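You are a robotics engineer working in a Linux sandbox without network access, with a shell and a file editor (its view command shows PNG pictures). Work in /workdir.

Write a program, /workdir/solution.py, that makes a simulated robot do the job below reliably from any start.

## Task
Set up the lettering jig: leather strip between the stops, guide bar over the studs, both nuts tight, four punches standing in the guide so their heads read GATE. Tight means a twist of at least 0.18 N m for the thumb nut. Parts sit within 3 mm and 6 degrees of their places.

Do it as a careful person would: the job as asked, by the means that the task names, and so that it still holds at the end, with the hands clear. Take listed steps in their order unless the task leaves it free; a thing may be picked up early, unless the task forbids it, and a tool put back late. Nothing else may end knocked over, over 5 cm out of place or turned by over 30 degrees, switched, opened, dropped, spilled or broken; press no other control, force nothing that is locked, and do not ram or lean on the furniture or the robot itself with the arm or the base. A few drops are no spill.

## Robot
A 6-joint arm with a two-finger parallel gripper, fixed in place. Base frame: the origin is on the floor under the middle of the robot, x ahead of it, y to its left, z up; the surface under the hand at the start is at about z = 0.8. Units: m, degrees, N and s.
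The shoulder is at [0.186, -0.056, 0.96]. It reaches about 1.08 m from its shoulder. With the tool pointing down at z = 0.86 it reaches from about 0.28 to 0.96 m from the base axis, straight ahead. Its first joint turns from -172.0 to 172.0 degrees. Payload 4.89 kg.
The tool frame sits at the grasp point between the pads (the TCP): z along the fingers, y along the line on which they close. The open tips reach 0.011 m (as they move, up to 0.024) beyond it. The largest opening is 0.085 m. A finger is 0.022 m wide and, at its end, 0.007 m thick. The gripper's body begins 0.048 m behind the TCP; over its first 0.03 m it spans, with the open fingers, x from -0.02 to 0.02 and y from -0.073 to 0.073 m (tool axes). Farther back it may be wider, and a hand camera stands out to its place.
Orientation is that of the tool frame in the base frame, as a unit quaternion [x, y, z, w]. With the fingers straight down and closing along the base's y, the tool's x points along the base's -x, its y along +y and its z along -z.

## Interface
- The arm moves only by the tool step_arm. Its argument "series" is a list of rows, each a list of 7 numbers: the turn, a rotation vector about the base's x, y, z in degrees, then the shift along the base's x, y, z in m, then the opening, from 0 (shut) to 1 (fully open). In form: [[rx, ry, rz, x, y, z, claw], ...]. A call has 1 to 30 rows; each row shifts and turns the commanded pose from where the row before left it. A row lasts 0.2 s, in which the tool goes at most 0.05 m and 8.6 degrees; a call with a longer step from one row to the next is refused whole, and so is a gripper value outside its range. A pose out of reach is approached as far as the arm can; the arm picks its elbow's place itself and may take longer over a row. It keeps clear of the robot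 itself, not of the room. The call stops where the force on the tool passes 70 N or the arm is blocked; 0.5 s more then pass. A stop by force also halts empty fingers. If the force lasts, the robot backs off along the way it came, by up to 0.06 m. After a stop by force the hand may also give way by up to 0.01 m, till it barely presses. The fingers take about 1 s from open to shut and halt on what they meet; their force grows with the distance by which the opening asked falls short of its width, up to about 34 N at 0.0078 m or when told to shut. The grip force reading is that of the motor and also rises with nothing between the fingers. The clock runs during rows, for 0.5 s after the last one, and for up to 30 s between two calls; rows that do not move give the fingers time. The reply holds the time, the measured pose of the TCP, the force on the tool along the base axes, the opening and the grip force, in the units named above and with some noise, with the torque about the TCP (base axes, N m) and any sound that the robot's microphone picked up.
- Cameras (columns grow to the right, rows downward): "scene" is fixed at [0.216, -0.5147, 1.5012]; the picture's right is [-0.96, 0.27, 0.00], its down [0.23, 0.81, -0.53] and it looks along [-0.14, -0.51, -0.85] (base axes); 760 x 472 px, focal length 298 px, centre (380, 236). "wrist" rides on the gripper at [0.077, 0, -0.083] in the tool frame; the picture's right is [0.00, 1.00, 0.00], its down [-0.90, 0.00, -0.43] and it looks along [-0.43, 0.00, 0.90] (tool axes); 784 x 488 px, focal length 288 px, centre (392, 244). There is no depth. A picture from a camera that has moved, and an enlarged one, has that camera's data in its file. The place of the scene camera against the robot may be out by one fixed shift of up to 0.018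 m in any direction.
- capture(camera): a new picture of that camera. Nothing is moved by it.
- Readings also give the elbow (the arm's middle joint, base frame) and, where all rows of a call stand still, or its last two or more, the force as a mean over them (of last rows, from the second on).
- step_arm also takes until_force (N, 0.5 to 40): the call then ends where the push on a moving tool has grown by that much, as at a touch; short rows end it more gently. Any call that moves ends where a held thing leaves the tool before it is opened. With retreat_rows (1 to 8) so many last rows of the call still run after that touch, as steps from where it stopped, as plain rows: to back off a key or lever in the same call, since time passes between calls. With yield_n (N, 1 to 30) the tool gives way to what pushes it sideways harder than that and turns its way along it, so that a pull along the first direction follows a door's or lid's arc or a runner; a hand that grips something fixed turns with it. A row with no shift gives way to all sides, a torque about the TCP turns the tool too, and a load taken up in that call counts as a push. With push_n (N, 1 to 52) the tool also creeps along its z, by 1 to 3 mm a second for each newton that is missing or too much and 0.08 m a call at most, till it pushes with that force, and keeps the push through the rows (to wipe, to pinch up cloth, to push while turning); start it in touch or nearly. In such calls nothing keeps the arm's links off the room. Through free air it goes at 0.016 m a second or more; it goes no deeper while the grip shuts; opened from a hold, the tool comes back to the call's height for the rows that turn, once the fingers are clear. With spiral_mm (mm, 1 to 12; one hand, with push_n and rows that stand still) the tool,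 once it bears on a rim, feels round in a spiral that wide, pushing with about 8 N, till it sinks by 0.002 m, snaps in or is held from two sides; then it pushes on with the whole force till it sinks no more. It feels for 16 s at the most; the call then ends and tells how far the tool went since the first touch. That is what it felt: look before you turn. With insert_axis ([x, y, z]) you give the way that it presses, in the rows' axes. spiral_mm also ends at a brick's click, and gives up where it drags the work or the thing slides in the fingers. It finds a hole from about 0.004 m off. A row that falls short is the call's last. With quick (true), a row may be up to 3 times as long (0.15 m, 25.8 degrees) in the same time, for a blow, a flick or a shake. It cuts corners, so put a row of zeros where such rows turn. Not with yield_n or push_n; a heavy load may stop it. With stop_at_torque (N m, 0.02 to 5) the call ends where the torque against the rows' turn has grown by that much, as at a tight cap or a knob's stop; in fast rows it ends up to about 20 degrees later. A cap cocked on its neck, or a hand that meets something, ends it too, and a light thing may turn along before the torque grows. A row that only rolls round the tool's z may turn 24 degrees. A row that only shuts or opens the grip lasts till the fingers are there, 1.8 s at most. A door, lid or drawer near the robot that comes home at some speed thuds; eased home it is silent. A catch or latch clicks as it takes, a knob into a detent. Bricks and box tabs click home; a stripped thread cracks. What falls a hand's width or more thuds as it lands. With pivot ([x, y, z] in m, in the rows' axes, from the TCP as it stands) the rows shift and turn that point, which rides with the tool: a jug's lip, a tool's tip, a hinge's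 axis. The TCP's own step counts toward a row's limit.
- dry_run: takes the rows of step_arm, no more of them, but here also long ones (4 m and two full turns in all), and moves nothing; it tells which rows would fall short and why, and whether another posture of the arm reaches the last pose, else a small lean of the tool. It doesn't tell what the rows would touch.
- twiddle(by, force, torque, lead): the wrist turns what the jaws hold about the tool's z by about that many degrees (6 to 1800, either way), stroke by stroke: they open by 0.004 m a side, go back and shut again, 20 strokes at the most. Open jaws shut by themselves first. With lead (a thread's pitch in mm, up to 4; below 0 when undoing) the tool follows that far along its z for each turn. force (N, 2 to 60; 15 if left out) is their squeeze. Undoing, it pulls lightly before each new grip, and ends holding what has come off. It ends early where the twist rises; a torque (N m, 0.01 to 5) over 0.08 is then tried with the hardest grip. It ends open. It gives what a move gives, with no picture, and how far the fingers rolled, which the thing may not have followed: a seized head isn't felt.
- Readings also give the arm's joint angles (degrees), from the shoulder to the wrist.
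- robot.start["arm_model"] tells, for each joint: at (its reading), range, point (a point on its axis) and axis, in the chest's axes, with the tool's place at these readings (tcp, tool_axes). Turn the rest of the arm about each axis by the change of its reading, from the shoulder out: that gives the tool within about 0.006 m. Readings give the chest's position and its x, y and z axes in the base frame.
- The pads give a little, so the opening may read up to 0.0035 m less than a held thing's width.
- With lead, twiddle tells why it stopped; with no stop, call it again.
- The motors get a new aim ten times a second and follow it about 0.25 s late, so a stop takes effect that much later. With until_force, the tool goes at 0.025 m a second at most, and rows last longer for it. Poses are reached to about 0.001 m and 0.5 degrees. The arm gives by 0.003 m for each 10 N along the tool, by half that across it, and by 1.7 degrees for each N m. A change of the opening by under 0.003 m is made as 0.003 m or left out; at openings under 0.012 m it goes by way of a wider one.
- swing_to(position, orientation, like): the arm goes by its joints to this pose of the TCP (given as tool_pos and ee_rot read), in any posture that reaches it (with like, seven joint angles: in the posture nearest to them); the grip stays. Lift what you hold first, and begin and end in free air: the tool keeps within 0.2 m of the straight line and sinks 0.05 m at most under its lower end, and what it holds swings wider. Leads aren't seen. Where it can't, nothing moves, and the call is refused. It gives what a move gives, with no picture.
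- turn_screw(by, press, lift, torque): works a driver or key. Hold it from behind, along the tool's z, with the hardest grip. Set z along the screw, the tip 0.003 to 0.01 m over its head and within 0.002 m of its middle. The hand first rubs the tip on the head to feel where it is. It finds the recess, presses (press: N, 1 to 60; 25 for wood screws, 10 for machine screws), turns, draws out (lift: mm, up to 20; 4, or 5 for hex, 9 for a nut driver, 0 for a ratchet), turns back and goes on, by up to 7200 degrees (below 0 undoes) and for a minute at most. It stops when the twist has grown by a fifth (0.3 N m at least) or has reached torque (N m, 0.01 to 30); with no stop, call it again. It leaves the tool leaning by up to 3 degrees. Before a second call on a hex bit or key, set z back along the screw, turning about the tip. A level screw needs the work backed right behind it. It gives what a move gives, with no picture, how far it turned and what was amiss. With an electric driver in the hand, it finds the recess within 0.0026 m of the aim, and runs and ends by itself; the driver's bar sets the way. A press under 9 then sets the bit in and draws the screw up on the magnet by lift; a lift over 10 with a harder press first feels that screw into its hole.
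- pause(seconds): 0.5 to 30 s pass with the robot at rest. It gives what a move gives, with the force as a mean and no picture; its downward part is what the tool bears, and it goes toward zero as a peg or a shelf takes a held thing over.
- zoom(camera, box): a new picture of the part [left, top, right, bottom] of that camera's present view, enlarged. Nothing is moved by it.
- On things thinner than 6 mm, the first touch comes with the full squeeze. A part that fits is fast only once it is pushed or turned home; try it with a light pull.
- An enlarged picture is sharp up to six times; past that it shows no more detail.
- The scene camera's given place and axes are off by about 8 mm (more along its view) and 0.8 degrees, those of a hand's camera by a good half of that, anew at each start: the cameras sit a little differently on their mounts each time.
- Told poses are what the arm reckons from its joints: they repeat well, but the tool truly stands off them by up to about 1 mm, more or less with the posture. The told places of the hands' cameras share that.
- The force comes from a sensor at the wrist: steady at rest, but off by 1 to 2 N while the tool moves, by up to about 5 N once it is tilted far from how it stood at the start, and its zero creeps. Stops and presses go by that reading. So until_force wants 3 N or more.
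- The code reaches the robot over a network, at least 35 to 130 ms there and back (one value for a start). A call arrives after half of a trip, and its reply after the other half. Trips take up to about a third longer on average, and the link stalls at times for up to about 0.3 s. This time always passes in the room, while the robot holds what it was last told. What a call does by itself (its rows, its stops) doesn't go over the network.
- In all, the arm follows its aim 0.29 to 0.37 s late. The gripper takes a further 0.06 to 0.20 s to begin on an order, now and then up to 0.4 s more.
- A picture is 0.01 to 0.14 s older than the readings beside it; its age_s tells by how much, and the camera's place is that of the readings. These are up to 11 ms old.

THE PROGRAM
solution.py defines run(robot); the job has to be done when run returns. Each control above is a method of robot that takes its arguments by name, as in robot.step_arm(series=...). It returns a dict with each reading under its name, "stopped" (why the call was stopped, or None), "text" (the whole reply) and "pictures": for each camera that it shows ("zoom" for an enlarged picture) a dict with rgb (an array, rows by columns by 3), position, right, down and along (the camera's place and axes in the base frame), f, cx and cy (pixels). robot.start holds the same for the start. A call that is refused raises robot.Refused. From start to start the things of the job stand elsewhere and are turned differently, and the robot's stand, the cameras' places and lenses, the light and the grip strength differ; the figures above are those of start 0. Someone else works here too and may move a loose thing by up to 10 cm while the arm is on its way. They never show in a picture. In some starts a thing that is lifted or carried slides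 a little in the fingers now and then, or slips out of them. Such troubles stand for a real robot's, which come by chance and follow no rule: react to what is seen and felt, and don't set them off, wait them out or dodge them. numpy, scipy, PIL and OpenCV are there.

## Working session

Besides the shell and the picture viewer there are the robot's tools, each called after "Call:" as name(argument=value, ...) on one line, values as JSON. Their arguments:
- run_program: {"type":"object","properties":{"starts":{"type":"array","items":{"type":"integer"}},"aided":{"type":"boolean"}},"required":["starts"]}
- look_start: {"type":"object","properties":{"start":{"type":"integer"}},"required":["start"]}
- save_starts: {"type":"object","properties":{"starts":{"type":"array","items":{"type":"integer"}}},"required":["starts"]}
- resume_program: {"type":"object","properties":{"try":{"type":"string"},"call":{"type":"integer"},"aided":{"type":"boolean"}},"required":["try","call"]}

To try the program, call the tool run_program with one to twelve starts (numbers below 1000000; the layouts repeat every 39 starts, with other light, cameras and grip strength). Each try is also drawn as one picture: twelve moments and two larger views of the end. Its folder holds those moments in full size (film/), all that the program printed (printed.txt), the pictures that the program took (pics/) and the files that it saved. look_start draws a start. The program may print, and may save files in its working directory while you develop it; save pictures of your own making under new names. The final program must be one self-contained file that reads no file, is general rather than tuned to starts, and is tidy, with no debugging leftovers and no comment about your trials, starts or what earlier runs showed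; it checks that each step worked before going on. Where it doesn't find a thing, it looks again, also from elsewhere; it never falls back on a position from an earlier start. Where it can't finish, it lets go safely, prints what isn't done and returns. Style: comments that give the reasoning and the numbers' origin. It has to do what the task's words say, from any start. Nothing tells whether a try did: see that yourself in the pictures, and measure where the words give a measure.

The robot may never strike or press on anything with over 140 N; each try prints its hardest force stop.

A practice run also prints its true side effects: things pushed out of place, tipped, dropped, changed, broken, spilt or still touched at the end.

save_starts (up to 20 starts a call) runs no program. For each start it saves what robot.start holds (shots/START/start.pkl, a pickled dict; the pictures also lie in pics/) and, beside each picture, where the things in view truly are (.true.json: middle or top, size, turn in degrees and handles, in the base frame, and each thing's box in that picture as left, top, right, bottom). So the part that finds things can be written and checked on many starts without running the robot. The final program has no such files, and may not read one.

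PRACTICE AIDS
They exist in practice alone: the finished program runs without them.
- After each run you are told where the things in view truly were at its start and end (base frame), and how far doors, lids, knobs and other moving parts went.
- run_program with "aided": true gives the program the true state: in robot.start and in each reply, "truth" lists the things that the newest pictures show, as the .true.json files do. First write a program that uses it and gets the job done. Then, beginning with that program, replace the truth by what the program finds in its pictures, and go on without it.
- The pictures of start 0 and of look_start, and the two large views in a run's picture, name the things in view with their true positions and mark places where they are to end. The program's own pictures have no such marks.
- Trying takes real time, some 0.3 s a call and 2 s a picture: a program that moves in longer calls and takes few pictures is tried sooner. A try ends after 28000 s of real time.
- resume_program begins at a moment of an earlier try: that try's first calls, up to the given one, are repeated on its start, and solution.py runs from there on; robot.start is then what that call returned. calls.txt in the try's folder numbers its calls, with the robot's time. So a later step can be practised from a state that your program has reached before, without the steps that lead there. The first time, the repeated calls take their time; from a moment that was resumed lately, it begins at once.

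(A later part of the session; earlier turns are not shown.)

```bash
cd /workdir && cat src/d_hand.py src/e_bench.py
```

```text
# ---------------------------------------------------------------- the hand

MAX_OPENING = 0.085
ROW_TURN, ROW_SHIFT = 8.5, 0.049    # just under what step_arm allows a row
# The arm's build, from robot.start["arm_model"]: where its first axis meets the shoulder's
# level, how far the wrist stands to the side of that, upper arm plus forearm, the link
# between the two first wrist joints, and the way from there to the TCP.
SHOULDER = np.array([0.06, 0.0, 0.96])
SIDEWAYS, ARM, WRIST_LINK, TOOL = 0.134, 0.817, 0.1, 0.242
SPARE_REACH = 0.008             # keeps the elbow bent by some 16 degrees
FIRST_LIMIT = 107               # further round, dry_run has the arm meet the robot's body


class Trouble(Exception):
    """A step did not work; the message says what was seen or felt."""


class Slip(Trouble):
    """The load has left the fingers."""


class OutOfReach(Trouble):
    """The arm has stopped short of where it was sent."""


Posture = namedtuple("Posture", "first last spare wrist")


def posture(T):
    """The first and the last joint's angle at tool pose T, the reach to spare, and the
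    places of the three wrist joints.

    The last joint reads 0 with the camera towards the robot; its range ends at 175.
    """
    wrist = carry(T, [0, 0, -TOOL]) - SHOULDER
    first = bearing(wrist) - np.degrees(np.arcsin(min(SIDEWAYS / np.hypot(*wrist[:2]), 1)))
    side = heading(first + 90)
    link = unit(np.cross(T[:3, 2], side))
    last = np.degrees(np.arctan2(link @ T[:3, 1], -link @ T[:3, 0]))
    joints = np.cumsum([wrist, -WRIST_LINK * link, -SIDEWAYS * side], 0)
    return Posture(first, last, ARM - np.linalg.norm(joints[2]), joints + SHOULDER)


def is_easy(p):
    return abs(p.first) < FIRST_LIMIT + 2 and abs(p.last) < 165 and p.spare > SPARE_REACH


def yaw_for(point, last=0.0):
    """The yaw of the downward tool over this point at which the last joint reads `last`."""
    return posture(downward(point, 0)).first + 180 - last


def reachable(T, pivot):
    """Pose T, leant about the pivot until the wrist is near enough and not too far round."""
    outward = bearing(pivot - SHOULDER)
    for _ in range(19):
        p = posture(T)
        if p.spare < SPARE_REACH:
            T = about(pivot, turn(*(2 * heading(outward - 90)))) @ T
        elif abs(p.first) > FIRST_LIMIT:
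            T = about(pivot, turn(*(2 * np.sign(p.first) * heading(outward)))) @ T
        else:
            break
    return T


def tip_reach(opening):
    """How far the fingertips stand beyond the TCP: they swing on 57 mm links."""
    return np.sqrt(0.0571 ** 2 - (opening / 2 - 0.0049) ** 2) - 0.0321


# A finger and its links, from the tip back and a little generously (mm): half the width, from
# and to how far outside the pad's face, from and to how far behind the tip.
FINGER = ((12, -0.6, 8.5, -0.6, 39), (12, 4, 12.5, 5.5, 16), (15, 4, 15, 16, 45),
          (20, 1, 30, 35, 70))


def finger_boxes(opening, pieces=FINGER):
    """The fingers in the tool frame."""
    w, tip = opening / 2 / MM, tip_reach(opening) / MM
    return [box((-half, s * (w + inner), tip - front), (half, s * (w + outer), tip - back))
            for half, inner, outer, front, back in pieces for s in (1, -1)]


def pad_boxes(opening):
    return finger_boxes(opening, FINGER[:1])


# The gripper's body and the camera.
HOUSING = [box((-38, -65, -48), (38, 65, -100)), box((52, -25, -68), (104, 25, -120))]


def hand_boxes(opening):
    return finger_boxes(opening) + HOUSING


class Hand:
    """The arm, its gripper and its camera."""

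    def __init__(self, robot):
        self.robot = robot
        self.note(robot.start)
        self.aim = self.pose                # the commanded pose
        self.grip = 1.0                     # the commanded opening, 0 to 1
        self.mount = np.eye(4)              # the camera's error on its mount
        self.wide = View(robot.start["pictures"]["wrist"])
        self.camera = inv(self.pose) @ self.wide.told

    def note(self, reply):
        self.pose = pose(reply["tool_pos"], Rotation.from_quat(reply["ee_rot"]).as_matrix())
        self.opening = reply["grip_width"]
        self.stopped = reply["stopped"] or ""

    def step(self, rows, **options):
        reply = self.robot.step_arm(series=[[*map(float, r), self.grip] for r in rows], **options)
        self.note(reply)
        short = "out of reach" in reply["text"]
        if self.stopped or short or "push_n" in options:
            self.aim = self.pose
        if "held thing left" in self.stopped:
            raise Slip("a part slipped out of the fingers")
        if short:
            raise OutOfReach("the arm cannot get there")

    def way_to(self, goal, stride):
        """Poses along the straight way. The tool leans straight over too, and rolls in the
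        direction that the last joint's range allows."""
        start, end = posture(self.aim), posture(goal)
        lean = swing(self.aim[:3, 2], goal[:3, 2])
        roll = end.last - start.last - wrap(end.first - start.first)
        roll += wrap(yaw_of(inv(turn(*lean) @ self.aim) @ goal) - roll)
        way = goal[:3, 3] - self.aim[:3, 3]
        degrees = np.linalg.norm([roll, *lean])
        n = np.ceil(max(np.linalg.norm(way) / stride, degrees / (ROW_TURN - 0.1), 1))
        return [pose(way * share) @ about(self.aim[:3, 3], turn(*(lean * share)))
                @ self.aim @ turn(rz=roll * share) for share in np.arange(1, n + 1) / n]

    def follow(self, way, **options):
        """Goes through the poses; gives whether it got there without a stop."""
        rows = []
        for a, b in zip([self.aim] + way, way):
            by, to = turn_between(a, b), (b - a)[:3, 3]
            n = 1 + int(max(np.linalg.norm(by) / ROW_TURN, np.linalg.norm(to) / ROW_SHIFT))
            rows += [np.hstack([by, to]) / n] * n
        for k in range(0, len(rows), 30):
            self.step(rows[k:k + 30], **options)
            if self.stopped:
                return False
        self.aim = way[-1]
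        return True

    def fly(self, way):
        """A way through free air; the still row at its end lets the arm catch up."""
        if not self.follow(way + way[-1:]):
            raise Trouble(f"the arm was stopped ({self.stopped})")

    def move(self, goal, stride=0.035):
        self.fly(self.way_to(goal, stride))

    def feel(self, goal, force=4.0, stride=0.005):
        """A slow move that ends at a touch; gives whether there was one."""
        return not self.follow(self.way_to(goal, stride), until_force=force)

    def sink(self, goal, short=0.0025):
        """Feels its way down; gives whether it came within `short` of the goal's height.
        The force reading wavers, so a touch counts only if it is felt again."""
        for _ in range(2):
            if self.pose[2, 3] > goal[2, 3] + 0.007 and self.feel(shift(z=0.006) @ goal):
                continue
            self.settle(shift(z=0.006) @ goal, 0.7)
            if not self.feel(goal, stride=0.002) or self.pose[2, 3] < goal[2, 3] + short:
                return True
        return False

    def touch_down(self, goal):
        """Feels its way down; gives whether it was stopped twice at the same height."""
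        height = np.inf
        while self.feel(goal, stride=0.002):
            if height - self.pose[2, 3] < 0.0015:
                return True
            height = self.pose[2, 3]
        return False

    def settle(self, goal, within=0.5):
        """The joints stick and slip by up to a millimetre, differently at each move: so the
        rest of the way is asked for again until the tool stands `within` so many mm."""
        for _ in range(4):
            if apart(self.pose, goal) < within * MM and abs(turn_between(self.pose, goal)[2]) < 0.4:
                return
            self.aim = self.pose
            self.move(goal)

    def set_opening(self, opening):
        grip = float(np.clip(opening / MAX_OPENING, 0, 1))
        if grip != self.grip:
            self.grip = grip
            self.step([np.zeros(6)])

    def twiddle(self, by, torque, pitch):
        """Turns a nut; gives the twist that stopped it (0 if none did) and the degrees rolled."""
        reply = self.robot.twiddle(by=float(by), force=15, torque=torque, lead=pitch)
        self.note(reply)
        self.aim, self.grip = self.pose, min(self.opening / MAX_OPENING, 1.0)
        if "hold nothing" in self.stopped:
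            raise Trouble("there is no nut between the fingers")
        short = re.search(r"at about ([\d.]+) N m", self.stopped)
        twist = float(short[1]) if short else torque * ("twist" in self.stopped)
        return twist, abs(reply["fingers rolled"])

    def viewpoint(self, target, yaw, distance):
        """Tool pose from which the camera, on the side towards yaw, looks at the target."""
        in_tool = carry(self.camera, [0, 0, distance])
        return reachable(downward(target, yaw) @ pose(-in_tool), target)

    def look(self, points=None):
        """A wrist picture, enlarged as far as it still shows these points."""
        if points is None:
            picture = self.robot.capture(camera="wrist")["pictures"]["wrist"]
        else:
            self.wide.camera = self.pose @ self.camera @ self.mount
            size = self.wide.size
            pixels = np.clip(self.wide.project(points), 0, size)
            # Enlarging more than six times shows no more detail.
            share = np.clip((np.ptp(pixels, axis=0) / size).max(), 1 / 6, 0.99)
            corner = np.clip((pixels.min(0) + pixels.max(0) - share * size) / 2,
                             0, (1 - share) * size)
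            frame = [float(v) for v in (*corner, *(corner + share * size))]
            picture = self.robot.zoom(camera="wrist", box=frame)["pictures"]["zoom"]
        return View(picture, self.mount, placed(self.pose, finger_boxes(self.opening)))


# ---------------------------------------------------------------- finding things on the desk

RACK_BLOCK = block(18, 18, 15)  # the rack, 84 x 84 x 20, is four such, each round a punch's foot
PENCILS = DESK + 0.2            # the hand is over them at this height ...
HIGH_VIEW = 0.33                # ... and so when it looks at the desk from this far

# Maps: where the desk is bare, where nothing unknown can stand high, where the pencils and
# machines may stand, and how far it is from the desk's front edge.
Desk = namedtuple("Desk", "bare low tall depth")


class Bench:
    """What is known of the things on the desk, and the looking that keeps it true."""

    def __init__(self, robot):
        self.hand = Hand(robot)
        self.where = {}         # name: Seen
        self.fresh = set()      # names of those measured since anything may have moved them
        self.taken = set()      # names of those that have been in the fingers
        self.lost = {}          # name: the place where it was last seen or held
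        self.rack = {}          # letter: the pose of its place in the rack
        self.yaws = {}          # name: the way in which its x last pointed
        self.middle = None      # where to begin a search
        self.desk = None
        self.load = None        # the name of the part in the fingers ...
        self.held = None        # ... and its pose in the tool frame

    # -- room to move in

    def carried(self, tool):
        return Seen(SHAPES[self.load], tool @ self.held)

    def bite(self):
        """How far the load reaches in between the fingers: so far it can slide and still hang."""
        return tip_reach(self.hand.opening) - lowest(bulk(self.carried(np.eye(4))))

    def obstacles(self, *but):
        return ([RACK_BLOCK._replace(pose=T) for T in self.rack.values()]
                + [b for name, seen in self.where.items()
                   if name not in but and name != self.load for b in bulk(seen)])

    def raised(self, T):
        """Tool pose T, lifted until the hand clears all parts by 12 mm."""
        level = max([DESK + (RACK_FLOOR + PUNCH[2]) * MM]
                    + [highest([b]) for b in self.obstacles()]) + 0.012
        for _ in range(3):
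            T = shift(z=max(level - lowest(placed(T, hand_boxes(self.hand.opening))), 0)) @ T
            T = reachable(T, carry(T, [0, 0, 0.04]))
        return T

    def among_tall(self, T):
        """The share of the hand that might meet the tall things at tool pose T."""
        points = filled(placed(T, hand_boxes(self.hand.opening)), 0.03)
        return np.mean(self.desk.tall[cells_of(points)] & (points[:, 2] < PENCILS))

    def rise(self):
        hand = self.hand
        goal = self.raised(hand.aim)
        climb, leans = goal[2, 3] - hand.aim[2, 3], tilt_of(inv(hand.aim) @ goal) > 0.5
        if leans and climb > 0.002:     # clear of the part before it leans
            with suppress(OutOfReach):
                hand.move(shift(z=min(climb, 0.02)) @ hand.aim)
        if leans or climb > 0.002:
            hand.move(goal)

    def travel(self, goal):
        """Takes the empty hand to the goal or, if that lies low, to the clear level over it.
        Near the tall things it goes over them, and comes down by feel."""
        hand, goal = self.hand, self.raised(goal)
        self.rise()
        if self.desk and any(map(self.among_tall, hand.way_to(goal, 0.03))):
            for T in hand.aim, goal:
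                climb = max(PENCILS - lowest(placed(T, hand_boxes(hand.opening))), 0)
                hand.move(self.raised(shift(z=climb) @ T))
            if hand.feel(goal):
                hand.move(shift(z=0.02) @ hand.aim)
                raise OutOfReach("something tall is in the hand's way")
        hand.move(goal)

    def ferry(self, goal):
        """Takes the load to just over the goal. It goes slowly and no higher than it has to,
        so that it comes to no harm and stays near if it falls."""
        hand = self.hand
        # Unknown things between the parts are flat; the highest is the strip's 10 mm rest.
        # A load that slides or sways in the fingers still has to clear them.
        margin = np.clip(self.bite(), 0.017, 0.03) + 0.004
        ground = widened(relief(self.obstacles(), DESK + 0.01), 3) + margin
        # Where the hand now is, nothing tall can be.
        elsewhere = beside(placed(hand.aim, hand_boxes(MAX_OPENING))) > 0.01
        ground[self.desk.tall & elsewhere] = PENCILS
        body = filled(hand_boxes(hand.opening) + bulk(self.carried(np.eye(4))), 0.008)
        way = [hand.aim] + hand.way_to(goal, 0.014)
        levels = []
        for T in way:
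            points = carry(T, body)
            levels.append(T[2, 3] + (ground[cells_of(points)] - points[:, 2]).max())
        # The arm cuts corners: it is up a row early, and climbs by 15 mm a row at the most.
        rows = np.arange(len(way))
        levels = (levels - 0.015 * np.maximum(np.abs(rows - rows[:, None]) - 1, 0)).max(1)
        way = [reachable(shift(z=level - T[2, 3]) @ T, T[:3, 3]) for T, level in zip(way, levels)]
        hand.fly(hand.way_to(way[0], 0.012) + way)

    # -- looking

    def look(self, points, *subjects):
        """A picture of the points; all known things but its subjects may be in the way."""
        blockers = self.obstacles(*subjects)
        if self.load and self.load not in subjects:
            blockers += bulk(self.carried(self.hand.pose))
        return self.hand.look(points).behind(blockers)

    def face(self, target, yaw, distance, aside=0.0):
        """Turns the camera on the target. If the arm stops short, the view from there has to do."""
        self.rise()
        self.hand.set_opening(MAX_OPENING)
        with suppress(OutOfReach):
            self.travel(self.hand.viewpoint(target, yaw, distance) @ shift(y=aside))

    def look_round(self, name, points, target, distance, yaws):
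        """Pictures of the points from several sides, the nearest side first."""
        views = []
        ends = [abs(wrap(yaw - yaw_of(self.hand.aim))) for yaw in (yaws[0], yaws[-1])]
        for yaw in yaws if ends[0] < ends[1] else yaws[::-1]:
            self.face(target, yaw, distance)
            views.append(self.look(points, name))
        return views

    def outlooks(self, centre):
        """Goes to one place after another from which to see the desk around `centre`."""
        outward = unit((centre - SHOULDER) * [1, 1, 0])
        left = np.cross([0, 0, 1], outward)
        for out, side in ((0.05, 0), (-0.1, 0.17), (-0.1, -0.17), (0.1, 0.15), (0.1, -0.15)):
            target = np.array([*(centre + out * outward + side * left)[:2], DESK])
            target += outward * max(0.58 - np.linalg.norm((target - SHOULDER)[:2]), 0)
            self.face(target, yaw_for(target), 0.44)
            yield self.hand.look(), target

    def twins(self, name):
        """The other known parts that look like this one."""
        return [seen for other, seen in self.where.items()
                if other != name and seen.shape is SHAPES[name]]

    def remember(self, name, seen):
        if name in ("jig", "bar"):      # alike from both ends: their x is kept the same way round
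            seen = Seen(seen.shape, aligned(seen.pose, self.yaws.get(name, 0), 180))
            self.yaws[name] = yaw_of(seen.pose)
        if name in WORD and name not in self.taken and tilt_of(seen.pose) < 3:
            self.note_rack(name, seen.pose)
        self.where[name] = seen

    def note_rack(self, letter, T):
        """A punch that the hand has not touched shows where the rack now is."""
        before = self.rack.setdefault(letter, T)
        if apart(before, T) > 0.008 or abs(turn_between(before, T)[2]) > 12:
            motion = flat((*T[:2, 3], before[2, 3]), yaw_of(T)) @ inv(before)
            self.rack = {other: motion @ place for other, place in self.rack.items()}
            for other in set(self.rack) - self.taken:
                self.where[other] = Seen(A_PUNCH, self.rack[other])
                self.fresh.discard(other)

    def identify(self, name, view, seen):
        """Notes a part that has been measured; gives whether it is the one asked for.
        A standing punch goes by its letter."""
        if seen is None:
            return False
        found = name
        if seen.shape is A_PUNCH and upright(seen):
            found, T = read_letter(view, seen.pose)
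            seen = Seen(A_PUNCH, T)
        if found:
            self.remember(found, seen)
        return found == name

    def spot(self, name, view, centre, radius=0.35):
        """Looks for an upright part in a wide view, and makes sure in enlarged ones."""
        shape = SHAPES[name]
        cell = 0.002 if shape.radius > 0.04 else 0.0012
        found = [Seen(shape, T) for score, T in
                 guesses(view, shape, centre, radius, cell, shape.levels, count=30)
                 if score > 0.52 and 0.3 < apart(T, pose(SHOULDER)) < 1.05
                 and all(apart(T, twin.pose) > 0.014 for twin in self.twins(name))]
        for guess in found[:6]:
            close = self.look(corners(bulk(guess), 0.015), name)
            if self.identify(name, close, measure([close], guess, 0.008)):
                return True
        return False

    def rummage(self, name, place):
        """Looks from three sides for a part that lies anyhow within 0.1 m of the place."""
        shape, centre = SHAPES[name], np.array([*place[:2], DESK + 0.015])
        rim = [centre + (0.11 + shape.radius / 2) * heading(a) for a in range(0, 360, 30)]
        views = self.look_round(name, np.array(rim), centre, HIGH_VIEW,
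                                [yaw_for(centre, last) for last in (-100, 0, 100)])
        twins = [b for twin in self.twins(name) for b in bulk(twin)]
        fits = [measure_fallen(views, shape, T)
                for T in Scatter(views, shape).find(centre, 0.1, self.obstacles(name), twins)]
        found = []
        for _, seen in sorted(filter(None, fits), key=lambda fit: -fit[0]):
            if all(np.linalg.norm(middle_of(seen) - middle_of(other)) > 0.01 for other in found):
                found.append(seen)
        return found[:3]

    def sightings(self, name):
        """Looks further and further afield, and gives what might be the part."""
        if name == "jig" and "bar" in self.where and self.where["bar"].pose[2, 3] > DESK + 0.015:
            bar = self.locate("bar").pose       # it hides much of the jig, but shows where that is
            yield Seen(A_JIG, flat((*bar[:2, 3], DESK), yaw_of(bar)))
        place = self.lost.get(name, self.middle)
        if name in self.lost:
            yield from self.rummage(name, place)
        for view, target in self.outlooks(place):
            if self.spot(name, view, (place + target) / 2):
                yield self.where[name]
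        for way in [np.zeros(3)] + [heading(a) for a in range(0, 360, 60)]:
            yield from self.rummage(name, place + 0.16 * way)

    def inspect(self, name):
        """Measures a part from near by; gives whether it was about where last seen."""
        near = self.where[name]
        shape, points = near.shape, corners(bulk(near), 0.018)
        if upright(near):
            distance = 0.16 + 0.6 * shape.radius
            yaw = yaw_for(top_of(near))
            if shape.radius > 0.04:     # a long part shows best between the fingers
                yaw = yaw_of(aligned(near.pose, yaw, 180))
            views = self.look_round(name, points, top_of(near), distance, [yaw - 30, yaw + 30])
            seen = measure(views, near)
        else:
            target = middle_of(near)
            views = self.look_round(name, points, target, HIGH_VIEW,
                                    [yaw_for(target, last) for last in (-100, 0, 100)])
            _, seen = measure_fallen(views, shape, near.pose) or (0, None)
        return any(self.identify(name, view, seen) for view in views)

    def search(self, name):
        if name in self.where:
            self.lost[name] = middle_of(self.where.pop(name))
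        for guess in self.sightings(name):
            self.where[name] = guess
            if self.inspect(name):
                self.survey()       # much may have changed since the last
                return
            del self.where[name]
        raise Trouble(f"the {name} is nowhere to be seen")

    def locate(self, name):
        """A fresh measure of a part, wherever it now is."""
        before = self.where.get(name)
        if before is None or not (name in self.fresh or self.inspect(name)):
            self.search(name)
        self.fresh.add(name)
        if name == "jig" and before and apart(before.pose, self.where[name].pose) > 0.005:
            for other in set(self.where) - self.fresh:      # what lay on it has gone along
                on_jig = inv(before.pose) @ self.where[other].pose
                if (np.abs(on_jig[:2, 3]) < np.array(PLATE[:2]) * MM).all():
                    self.where[other] = Seen(SHAPES[other], self.where[name].pose @ on_jig)
        return self.where[name]

    # -- getting to know the desk

    def find_bar(self):
        """The bar's blue shows from afar. Failing that, the reach is swept from above."""
        views = [View(picture) for picture in self.hand.robot.start["pictures"].values()]
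        found = [guess for view in views for p in blue_spots(view)
                 for guess in guesses(view, A_BAR, p, 0.03, 0.002, [DESK])]
        found.sort(key=lambda guess: -guess[0])
        # The blue machines at the back of the desk fit its outline by under 0.5.
        spots = [T[:3, 3] for score, T in found if score > 0.55]
        first = bearing(self.hand.pose[:3, 3])
        sweep = [heading(np.clip(first + a, -90, 110)) * 0.55 + [0, 0, DESK]
                 for a in (0, 35, -35, 70, -70, 105, -105, 140, -140)]
        for centre in spots[:2] + sweep:
            view, _ = next(self.outlooks(centre))
            if any(self.spot("bar", view, p, 0.03) for p in blue_spots(view)):
                self.middle = self.where["bar"].pose[:3, 3]
                return
        raise Trouble("the guide bar is nowhere to be seen")

    def calibrate(self):
        """The camera may sit a centimetre or two off its told place. Views of the bar from
        all round agree only with the true one."""
        for _ in range(3):
            views, singles = [], []
            for last, distance, side in ((0, 0.30, 0.09), (120, 0.22, 0), (-40, 0.22, -0.06),
                                         (-120, 0.22, 0)):
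                bar = self.where["bar"]
                target = top_of(bar)
                self.face(target, yaw_for(target, last), distance, side)
                views.append(self.look(corners(bulk(bar), 0.03), "bar"))
                singles.append(measure(views[-1:], bar, 0.05))
                if singles[-1] is None:
                    any(self.spot("bar", view, target) for view, _ in self.outlooks(target))
                    break
            else:
                mount, T, error = fit_mount(views, bar_edges, [s.pose for s in singles])
                if error < 0.22:            # mm; a bar that stood still gives about 0.1
                    self.hand.mount = mount
                    self.remember("bar", Seen(A_BAR, T))
                    return
        raise Trouble("the hand's camera could not be calibrated")

    def survey(self):
        """Notes where the parts are and what is round them, so that the hand can keep clear."""
        views = []
        self.where.pop("rest", None)    # light, and measured at no other time
        for view, target in itertools.islice(self.outlooks(self.middle), 3):
            views.append(view)
            for name in SHAPES:
                if name not in self.where:
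                    self.spot(name, view, target)
        self.map_desk(views)

    def map_desk(self, views):
        from_parts = beside(self.obstacles())
        bare, overlooked = bare_desk(views, (from_parts > 0.015) & (from_parts < 0.035))
        if not bare.any():
            raise Trouble("no bare desk is to be seen")
        aisle = enclosed(bare | (np.linalg.norm(PLAN[..., :2], axis=2) < 0.1)) & ~enclosed(bare)
        low, depth = bare | aisle | (from_parts < 0.035), room_in(~aisle)
        # The pencils stand some 0.42 m from the edge.
        self.desk = Desk(bare, low, ~overlooked & (depth > 0.37), depth)
```

```bash
cd /workdir && cat src/f_handle.py
```

```text
# ---------------------------------------------------------------- handling parts

# The grip in which an upright part fits between the stops, nuts and punches: its width between
# the pads, the fingertips' height over its underside, how far from its middle they may sit
# (all mm), and how far the hand may lean.
Grip = namedtuple("Grip", "width tips offsets lean", defaults=((0,), 0))
GRIPS = {A_STRIP: Grip(31, -0.5, (0, 11, -11, 22, -22)),
         A_BAR: Grip(30, 4, (0, 12, -12, 25, -25, 40, -40)),
         A_NUT: Grip(27, 4.5),
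         A_PUNCH: Grip(14, 30, lean=25)}
# With its tips on the desk the hand can lean so far with the camera under it, and so far the
# other way: together the quarter turn that a toppled part needs.
TUMBLE_LEANS = (35, 55)
# How far (mm) the pads then reach past the part's middle towards the side that goes down:
# on a nut to 1 mm from that side, on a punch so that they hold it over its weight.
TUMBLE_REACHES = {(A_PUNCH, 1): 8, (A_NUT, 1): 9.7, (A_NUT, 2): 12}

# `part` is the part's pose; a working grasp is one in which it can go to its seat. The hand
# opens by `slack` more than the width, and has `room` to the nearest thing.
Grasp = namedtuple("Grasp", "tool width part working slack room", defaults=(0.012, 0.0))


def tool_on(T, grip, along=0.0, lean=0.0):
    """The tool's pose on a part that rests in the frame T, leant about the line on which
    the pads close. The pads are 22 mm wide: the further they lean, the nearer to the
    middle comes their lower corner."""
    a = np.radians(lean)
    beyond = 11 * np.sign(a) * (np.cos(a) - np.cos(2 * a))
    return (T @ shift((along - beyond) * MM, 0, (grip.tips + 11 * abs(np.sin(a))) * MM)
            @ turn(ry=lean) @ turn(rx=180) @ shift(z=-tip_reach(grip.width * MM)))


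def levelled(T):
    """A tilt that is within the error of measuring is none."""
    return flat(T[:3, 3], yaw_of(T)) if tilt_of(T) < 3 else T


def stance(seen):
    """The number of the rest that a part is nearest to, and the frame in which it has that rest.
    A punch that leans far counts as lying, for it may be head down."""
    shape, T = seen
    rest = min(round(tilt_of(T) / 90), len(shape.rests) - 1)
    if shape is A_PUNCH:
        rest = int(not upright(seen))
    spins = range(0, 360, shape.period or 3) if rest == 1 else [0]
    return rest, min((T @ turn(rz=spin) @ inv(shape.rests[rest]) for spin in spins), key=tilt_of)


def working_grasps(seen):
    """The ways to take a part in its grip, each with a cost for its offset and lean."""
    grip, T, is_round = GRIPS[seen.shape], levelled(seen.pose), not seen.shape.period
    for spin, along, lean in itertools.product(
            range(0, 360, 15 if is_round else 180) if upright(seen) else (),
            grip.offsets, range(-grip.lean, grip.lean + 1, 5)):
        tool = tool_on(T @ turn(rz=spin), grip, along, lean)
        yield (0.1 * abs(along) + 0.15 * abs(lean) + 0.05 * (180 - tilt_of(tool)),
               Grasp(tool, grip.width * MM, T @ turn(rz=spin * is_round), True))


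def pinches(seen):
    """The ways to take a part that lies anyhow, with pads that close along a level line or,
    on the heavy bar, square to its sloping faces. It costs where they bite little, stand
    askew to its faces or sit far from its middle; from 4 cm off, its weight may twist it out."""
    body, normals, (_, resting) = solid(seen), normals_of(seen), stance(seen)
    both = [*normals, *-normals]
    lines = {(round(bearing(n), 1), 0) for n in both if abs(n[2]) < 0.9}
    lines |= {(bearing(n) + 90, -np.degrees(np.arcsin(n[2])))
              for n in both if seen.shape is A_BAR and 0.1 < abs(n[2]) < 0.75}
    for (yaw, roll), lean in itertools.product(lines, range(-30, 31, 10)):
        frame = downward(middle_of(seen), yaw) @ turn(rx=roll) @ turn(ry=lean)
        x, y, z = carry(inv(frame), body).T / MM
        askew = np.degrees(np.arccos(min(np.abs(normals @ frame[:3, 1]).max(), 1)))
        awkward = 0.2 * askew + 0.05 * abs(lean) + 0.1 * (180 - tilt_of(inv(resting) @ frame))
        width, stride = np.ptp(y) * MM, max((np.ptp(x) - 20) / 14, 4)
        for along in np.arange(-7, 8) * stride if width < MAX_OPENING - 0.012 else ():
            # How deep the tips must go to get to the outermost points on both sides.
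            depth = max(np.min(z + 0.5 * np.abs(x - along), initial=np.inf,
                               where=flank & (np.abs(x - along) < 7))
                        for flank in (y < y.min() + 0.7, y > y.max() - 0.7))
            for bite, risk in ((11, 0), (8, 2), (5, 5), (3, 10)) if depth < np.inf else ():
                tool = frame @ shift(along * MM, 0, (depth + bite) * MM - tip_reach(width))
                yield (risk + awkward + 100 * width + max(0.2 * abs(along), abs(along) - 32),
                       Grasp(tool, width, seen.pose, False))


def squeezed(seen, across, width):
    """A part between pads that have closed to this width: as it lay, or with a face turned
    square to them. Gives that pose; None if it is not the part that they hold."""
    turns = sorted((swing(n * np.copysign(1, n @ across), across) for n in normals_of(seen)),
                   key=np.linalg.norm)[:2 if seen.shape.period else 1]
    poses = [about(middle_of(seen), turn(*by)) @ seen.pose for by in [np.zeros(3)] + turns
             if np.linalg.norm(by) < 70]
    misses = np.abs([np.ptp(solid(Seen(seen.shape, T)) @ across) - width for T in poses])
    return poses[np.argmax(misses < misses.min() + MM)] if misses.min() < 0.003 else None


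class Clearing:
    """Rates places on the desk for letting go of a part with the tool at `release` from the
    place, and for taking it again or, if it is toppled, turning it over there. A place is a
    level frame; the hand leans along its x."""

    HAND = filled(hand_boxes(0.04), 0.02)
    JOINT = filled([block(60, 60, -60, -65)], 0.02)     # the underside of a wrist joint

    def __init__(self, seen, release, obstacles, desk):
        heights = relief(obstacles, DESK - 0.012)
        self.ground, self.low = np.where(desk.tall, PENCILS, widened(heights, 3) + 0.008), desk.low
        rest, _ = stance(seen)
        leans = (TUMBLE_LEANS[0], -TUMBLE_LEANS[1]) if rest else (0,)
        self.tools = [tool_on(np.eye(4), Grip(27, 1), 0, lean) for lean in leans]
        self.footprint = filled(placed(seen.shape.rests[rest], seen.shape.boxes), 0.02)
        bare = desk.bare & (heights < DESK)
        if release is None:     # it lies on the desk, and the map may show it
            bare |= (beside(bulk(seen)) < 0.02) & (heights < DESK)
        else:
            self.tools.append(release)
        # The fingers want 4 cm beside the part. Within 9 cm of the edge it could fall off,
        # and from 21 cm back on, the hand comes near the machines and pencils.
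        self.room = room_in(bare)
        self.costs = (0.04 / self.room.clip(MM, 0.04) + 2 * 0.09 / desk.depth.clip(MM, 0.09)
                      + 40 * (desk.depth - 0.21).clip(0)
                      + np.linalg.norm(PLAN - middle_of(seen), axis=2))

    def cost(self, place):
        cost = self.costs[cells_of(carry(place, self.footprint))].max()
        for tool in place @ self.tools:
            p = posture(tool)
            for points in carry(tool, self.HAND), (p.wrist[:, None] + self.JOINT).reshape(-1, 3):
                cells = cells_of(points)
                cost += 1 - self.low[cells].mean() + 20 * (points[:, 2] < self.ground[cells]).any()
            # With over half a metre to spare the arm is folded against the robot's stand.
            cost += 20 * (not is_easy(p) or p.spare > 0.5) + 0.1 * max(abs(p.first) - 102, 0)
            cost += 0.0005 * abs(p.last) + 0.005 * max(abs(p.last) - 120, 0)
        return cost

    def best(self):
        spots, floors = PLAN[::4, ::4].reshape(-1, 3), self.costs[::4, ::4].ravel()
        best = np.inf, None
        for k in np.argsort(floors)[:400]:
            for yaw in range(0, 360, 15) if floors[k] < best[0] else ():
                place = flat(spots[k], yaw)
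                best = min(best, (self.cost(place), place), key=lambda choice: choice[0])
        return best[1]


class Handler(Bench):
    """Takes parts up, stands them upright and puts them in their seats."""

    def __init__(self, robot):
        super().__init__(robot)
        self.bumps = []         # (a part's middle, a box where the fingertips met something by it)
        self.prop = []          # a box for what the strip has last leant on
        self.shunned = []       # boxes on the desk where something has gone wrong
        self.width = None       # of the load, between the pads

    def unseen(self, seen):
        """What must be near a part: what the fingers have met there and, where the strip has
        leant sideways, something about as high as its rest."""
        boxes = [b for at, b in self.bumps if np.linalg.norm(at - middle_of(seen)) < 0.008]
        if seen.shape is A_STRIP:
            roll = seen.pose[2, 1]
            if abs(roll) > 0.2 and on_desk(seen):
                under = flat((*middle_of(seen)[:2], DESK), yaw_of(seen.pose) + 180 * (roll < 0))
                self.prop = [box((-55, 6, 0), (55, 45, 10), under)]
            boxes += self.prop
        return boxes

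    def choose_grasp(self, name, seat=None):
        """The grasp with the most room for the hand, the least lean and an easy wrist;
        if it can be, one in which the part can go to its `seat`."""
        seen = self.where[name]
        near = [b for b in self.obstacles() if apart(b.pose, seen.pose) < 0.25]
        # Tips that reach a little too deep stop in good time on what the part lies on.
        near = [b._replace(pose=shift(z=-0.005) @ b.pose)
                if highest([b]) < lowest(bulk(seen)) + 0.002 else b for b in near]
        near += self.unseen(seen) + [block(2000, 2000, DESK / MM - 5)]
        choices = [(cost + 0.3 * (12 - slack) + 14 * (not working),
                    grasp._replace(working=working, slack=slack * MM))
                   for cost, grasp in (*working_grasps(seen), *pinches(seen))
                   for working in {grasp.working, False} for slack in (12, 7)]
        # A flat strip is better taken by its very end than pushed about to make room.
        no_room = 20 * (seen.shape is A_STRIP and tilt_of(seen.pose) < 5)
        hands, best = {}, (np.inf, None)
        for cost, grasp in sorted(choices, key=lambda choice: choice[0]):
            if cost > best[0]:
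                break
            postures = [posture(grasp.tool), posture(shift(z=0.02) @ grasp.tool)]
            if seat is not None and grasp.working:
                postures.append(posture(shift(z=0.03) @ seat @ inv(grasp.part) @ grasp.tool))
            if not all(map(is_easy, postures)):
                continue
            opening = round(grasp.width + grasp.slack, 3)
            if opening not in hands:
                hands[opening] = np.vstack([filled(finger_boxes(opening), 0.005),
                                            filled(HOUSING, 0.015)])
            room = clearance(carry(grasp.tool, hands[opening]), near)
            crowded = (3 - room / MM).clip(0)
            wrist = max(abs(p.last) for p in postures)
            cost += (3 * crowded.max() + 0.1 * crowded.sum() + 20 * self.among_tall(grasp.tool)
                     + no_room * (room.min() < -MM) + 0.02 * wrist + 0.1 * max(wrist - 90, 0))
            if cost < best[0]:
                best = cost, grasp._replace(room=room.min())
        if best[1] is None:
            raise Trouble(f"the {name} is out of reach")
        return best[1]

    def note_bump(self, name, opening):
        """There is no telling which finger it was, so both keep off these spots from now on."""
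        for pad in pad_boxes(opening):
            tip = self.hand.pose @ shift(0, (pad.lo[1] + pad.hi[1]) / 2, pad.hi[2])
            column = block(10, 3, 0, -80)._replace(pose=flat(tip[:3, 3], yaw_of(tip)))
            self.bumps.append((middle_of(self.where[name]), column))

    def reach_down(self, name, tool, opening):
        self.fresh -= {name, "jig"}
        self.travel(tool)
        self.hand.set_opening(opening)
        if not self.hand.sink(tool):
            self.note_bump(name, opening)
            raise Trouble("the fingers met something on the way down")

    def take(self, name, grasp):
        hand, seen, opening = self.hand, Seen(SHAPES[name], grasp.part), grasp.width + grasp.slack
        self.reach_down(name, grasp.tool, opening)
        with suppress(Slip):        # the width tells that as well
            hand.set_opening(0)
        width = hand.opening
        part = squeezed(seen, grasp.tool[:3, 1], width)
        if part is None:
            self.note_bump(name, opening)
            hand.set_opening(opening)
            raise Trouble(f"the fingers closed to {width / MM:.0f} mm")
        # The pads draw the part to their middle.
        x, _, z = carry(inv(hand.pose), grasp.tool[:3, 3])
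        self.load, self.width = name, width
        self.held = shift(x, 0, z) @ inv(grasp.tool) @ (grasp.part if grasp.working else part)
        self.taken.add(name)
        self.ferry(hand.aim)        # straight up, to see how it hangs before it passes anything
        self.check_load()

    def let_go(self):
        hand = self.hand
        self.where[self.load], self.load = self.carried(hand.pose), None
        aslant = abs(hand.pose[2, 1]) > 0.1
        if aslant:      # the lower finger needs room to open ...
            tips = lowest(placed(hand.pose, pad_boxes(self.width + 0.009)))
            hand.move(shift(z=np.clip(DESK + MM - tips, 0, 0.004)) @ hand.aim)
        hand.set_opening(self.width + 0.009)
        if aslant:      # ... and is drawn out from under the part
            hand.move(hand.aim @ shift(z=-0.03), 0.005)
        self.rise()

    def check_load(self):
        """Measures the load again, as it may have slid; gives the picture. The pads leave
        it free only to shift along them and to turn about the line between them."""
        hand = self.hand
        if hand.opening < self.width - 0.003:
            part = squeezed(self.carried(hand.pose), hand.pose[:3, 1], hand.opening)
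            if part is None:
                raise Slip("a part slipped out of the fingers")
            self.width, self.held = hand.opening, inv(hand.pose) @ part
        seen = self.carried(hand.pose)
        view = hand.look(corners(bulk(seen), 0.025))
        views = [view.behind(self.obstacles())]
        freedom = (np.array([(0.5, 3, 0.5), (3, 0.5, 2)]) @ np.abs(self.held[:3, :3])).ravel()
        pads = carry(hand.pose, [0, 0, tip_reach(hand.opening) - 0.01])
        head_up = seen.shape is A_PUNCH and tilt_of(self.held) > 150

        def fit_from(T):
            """A punch's edges are easily mistaken for others behind it, but its letter is not."""
            fit = refine(views, seen.shape.body, T, freedom)
            unread = head_up and read_letter(view, fit.pose)[0] != self.load
            return fit._replace(support=fit.support - 0.2 * unread)

        best = fit_from(seen.pose)
        for enough, sways in ((0.8, (0, -6, 6, -14, 14)), (0.68, range(-80, 81, 10))):
            for sway, x, z in itertools.product(sways if best.support < enough else (), (0, -5, 5),
                                                np.arange(0, max(self.bite() / MM, 10), 4.5)):
                slid = pose(hand.pose[:3, :3] @ [x * MM, 0, z * MM]) @ seen.pose
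                fit = fit_from(about(pads, turn(*(sway * hand.pose[:3, 1]))) @ slid)
                if fit.support > best.support + 0.03:
                    best = fit
        if best.support > 0.66:
            self.held = inv(hand.pose) @ best.pose
        return view

    # -- setting parts down and standing them up

    def clearing(self, name, seen, release=None):
        return Clearing(seen, release, self.obstacles(name) + self.shunned, self.desk)

    def set_down(self, seat):
        """Puts the load on the desk, in this pose."""
        self.ferry(seat @ inv(self.held))
        self.check_load()
        self.hand.move(shift(z=0.025) @ self.grounded(seat @ inv(self.held)), 0.01)
        self.let_down()

    def foot(self, tool):
        """How high the load's or the fingertips' lowest point is at this tool pose."""
        return lowest(bulk(self.carried(tool)) + placed(tool, pad_boxes(self.width)))

    def grounded(self, tool, lean=60):
        """The tool pose with the load or the fingertips on the desk, righted to this `lean` and
        until the housing is 12 mm clear. The load's weight mends what tilt that leaves."""
        while lowest(placed(tool, HOUSING)) < self.foot(tool) + 0.012 or tilt_of(tool) < 180 - lean:
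            back = 2 * unit(swing(tool[:3, 2], [0, 0, -1]))
            tool = about(middle_of(self.carried(tool)), turn(*back)) @ tool
        return shift(z=DESK - self.foot(tool)) @ tool

    def let_down(self):
        """Puts the load on whatever is under it; lets go only once that bears it."""
        hand = self.hand
        goal = shift(z=DESK - self.foot(hand.aim)) @ hand.aim
        if not hand.touch_down(shift(z=-0.012) @ goal):
            # In a weak grip the desk pushes the load up unfelt; the picture tells if it has.
            self.held = inv(hand.pose) @ goal @ self.held
            self.check_load()
            if self.foot(hand.pose) < DESK - 0.006:
                raise Trouble("the desk is not felt where it should be")
        self.let_go()

    def park(self):
        """Puts the load down in the open, in the rest that it is nearest to."""
        seen = self.carried(self.hand.pose)
        _, frame = stance(seen)
        # A bar on its side falls flat from 31 degrees on, so there is no need to lean far.
        release = shift(z=-DESK) @ self.grounded(inv(frame) @ self.hand.pose, 48)
        release = turn(rz=180 * (release[0, 0] < 0)) @ release
        self.set_down(self.clearing(self.load, seen, release).best() @ release @ self.held)

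    def find_head(self, letter):
        """Looks at both ends of a lying punch; its head is the one with the white label."""
        T, ends = self.where[letter].pose, []
        for end in (T, T @ A_PUNCH.flip):
            head, out = carry(end, A_PUNCH.top), bearing(end[:3, 2])
            self.face(head + 0.03 * heading(out), out, 0.2)
            view = self.hand.look(head + corners([block(12, 12, 12, -12)]))
            if read_letter(view, end)[0]:
                ends.append((np.median(view.colours(carry(end, A_PUNCH.face))), len(ends), end))
        if not ends:
            raise Trouble("neither end of a fallen punch shows a letter")
        self.where[letter] = Seen(A_PUNCH, max(ends)[2])

    def tumble(self, name, parked):
        """Turns a toppled part a quarter turn towards upright, if it lies flat on the desk,
        where it was `parked` or about as well in the open; gives whether it did."""
        shape = SHAPES[name]
        rest, frame = stance(self.where[name])
        if rest == 0 or tilt_of(frame) > 8 or frame[2, 3] > DESK + 0.003:
            return False
        clearing = self.clearing(name, self.where[name])
        place = min((flat((*frame[:2, 3], DESK), yaw_of(frame) + turned)
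                     for turned in range(0, 360, 180 if rest == 1 else 15)), key=clearing.cost)
        if not parked and clearing.cost(place) > clearing.cost(clearing.best()) + 0.4:
            return False
        if shape is A_PUNCH:
            self.find_head(name)
        # The hand first leans towards the end that comes up, which is made the frame's x.
        back = int(rest == 1 and self.where[name].pose[:3, 2] @ place[:3, 0] < 0)
        frame, lean = place @ turn(rz=180 * back), TUMBLE_LEANS[back]
        width = GRIPS[shape].width * MM
        across, up, _ = 11 * heading(lean)      # from the middle of a tip to its corners
        tool = (frame @ shift((across - TUMBLE_REACHES[shape, rest]) * MM, 0, (up + 1) * MM)
                @ turn(ry=lean) @ downward((0, 0, tip_reach(width)), 180 * back))
        self.take(name, Grasp(tool, width, frame @ shape.rests[rest], False))
        self.set_down(frame @ shape.rests[rest - 1])
        return True

    def push_out(self, name, grasp):
        """Pushes the strip by one end towards the open, if it lies so close beside something,
        or so leans on it, that no finger fits there; gives whether it did. Pushed aslant, the
        end swings away from the thing, and a leaning strip sinks flat as it slides."""
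        hand, seen = self.hand, self.where[name]
        if not (seen.shape is A_STRIP and on_desk(seen) and grasp.room < -MM):
            return False
        room, near = self.clearing(name, seen).room, self.obstacles(name) + self.unseen(seen)
        rest = bulk(self.where["rest"]) if "rest" in self.where else []
        fingers, body = filled(hand_boxes(0), 0.008), filled(A_STRIP.boxes, 0.008)
        pushes = []
        for end, side, aside, far in itertools.product((0, 180), (-1, 0, 1), (-0.009, 0, 0.009),
                                                       (0.055, 0.028)):
            T = flat((*middle_of(seen)[:2], DESK), yaw_of(seen.pose) + end)
            spot = carry(T, [-STRIP[0] * MM - 0.02, aside, MM])
            yaw = yaw_of(aligned(T @ turn(rz=90), yaw_for(spot), 180))
            tool = reachable(downward(spot, yaw) @ shift(z=-tip_reach(0)), spot)
            if clearance(carry(tool, fingers), near).min() < -MM:
                continue
            way = [T @ shift(x, side * y) @ inv(T) @ tool
                   for x, y in ((0, 0), (0.015, 0), (0.015 + far, 0.64 * far))]
            # Its far end may follow sideways, or not.
            swerve = side * np.degrees(0.64 * far / (2 * STRIP[0] * MM)) / 2
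            after = T @ shift(far, side * 0.32 * far) @ turn(rz=-swerve)
            covered = np.vstack([carry(after @ turn(rz=a), body) for a in (-swerve, swerve)])
            ahead = covered[carry(inv(T), covered)[:, 0] > STRIP[0] * MM]
            passed = np.vstack([covered] + [carry(step, fingers) for step in way])
            cells = cells_of(covered)
            # The parts may be nudged, but the rest is to stay as it is.
            merit = (room[cells].clip(0, 0.04).mean() + 2 * min(room[cells_of(spot)], 0.016)
                     + self.desk.depth[cells].clip(0, 0.09).mean() + 0.2 * far - abs(aside)
                     + 10 * min(clearance(passed, near).min(), 0.003) - self.among_tall(tool)
                     + 20 * min(clearance(ahead, rest).min(), 0.006))
            pushes.append((merit, way, after))
        if not pushes:
            return False
        _, way, after = max(pushes, key=lambda push: push[0])
        self.reach_down(name, way[0], 0)
        if any(hand.feel(step, 7) for step in way[1:]):
            hand.move(pose(0.003 * unit((way[0] - hand.aim)[:3, 3])) @ hand.aim)
        else:
            self.where[name] = Seen(A_STRIP, after)
        self.rise()
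        return True

    def fetch(self, name, seat=None):
        """Gets a part into the fingers in a working grasp. One that is toppled, or hemmed
        in, is first moved into the open and stood upright."""
        put = None
        for _ in range(7):
            middle = middle_of(self.locate(name))
            if not self.tumble(name, put is not None and np.linalg.norm(middle - put) < 0.01):
                grasp = self.choose_grasp(name, seat)
                if self.push_out(name, grasp):
                    continue
                self.take(name, grasp)
                if grasp.working:
                    return
                self.park()
            put = middle_of(self.where[name])
        raise Trouble(f"the {name} does not stay upright")

    # -- seating parts

    def tool_for(self, seat):
        """The tool pose that has the load in this seat."""
        shape = SHAPES[self.load]
        if shape is not A_PUNCH:
            turned = yaw_for(seat[:3, 3]) + yaw_of(turn(rx=180) @ self.held)
            seat = aligned(seat, turned, shape.period)
        tool = seat @ inv(self.held)
        if tilt_of(tool) < 150:     # leant further, the hand would meet the parts on the jig
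            raise Trouble(f"the {self.load} has turned in the fingers")
        return tool

    def gap(self, seat):
        return (self.hand.pose @ self.held)[2, 3] - seat[2, 3]

    def insert(self, base, place, entry):
        """Lowers the load to `place` in the base's frame and lets go; the last `entry` of
        the way is guided by stops, studs or a socket."""
        hand = self.hand
        for _ in range(3):
            seat = self.where[base].pose @ place
            self.ferry(self.tool_for(seat))
            if hand.feel(shift(z=entry + 0.005) @ self.tool_for(seat)):
                hand.move(shift(z=0.008) @ hand.aim)
            # Load and base in one close picture: the camera's errors cancel.
            view = self.check_load()
            view = view.behind(self.obstacles(base) + bulk(self.carried(hand.pose)))
            shape, T = self.where[base]
            fit = refine([view], shape.edges, T, (0, 0, 0.2, 0.5, 0.5, 0), (1.2, 0.7, 0.5))
            if fit.support < 0.4:       # little of it shows past the load
                raise Trouble(f"the {base} is no longer where it was")
            self.where[base] = Seen(shape, fit.pose)
            seat = fit.pose @ place
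            goal = self.tool_for(seat)
            if not hand.feel(shift(z=entry + 0.003) @ goal):
                hand.settle(hand.aim)
                if self.lower(goal, seat, entry):
                    self.let_go()
                    return
        raise Trouble("it does not go into its place")

    def lower(self, goal, seat, entry):
        """Gives whether the load went home. One that only rubs goes on under a firmer push.
        Where it bears on a rim, or on the shoulder under a stud's thread, the hand feels
        round for the way in."""
        hand = self.hand
        hand.feel(shift(z=-0.003) @ goal, 5, 0.002)
        if self.gap(seat) > 0.004:
            hand.feel(shift(z=-0.003 - self.gap(seat)) @ hand.aim, 10, 0.002)
        if self.gap(seat) > 0.004 and entry > 0.008:
            hand.step([np.zeros(6)] * 5, push_n=8, spiral_mm=2.5, insert_axis=[0, 0, -1])
        return self.gap(seat) < 0.004
```

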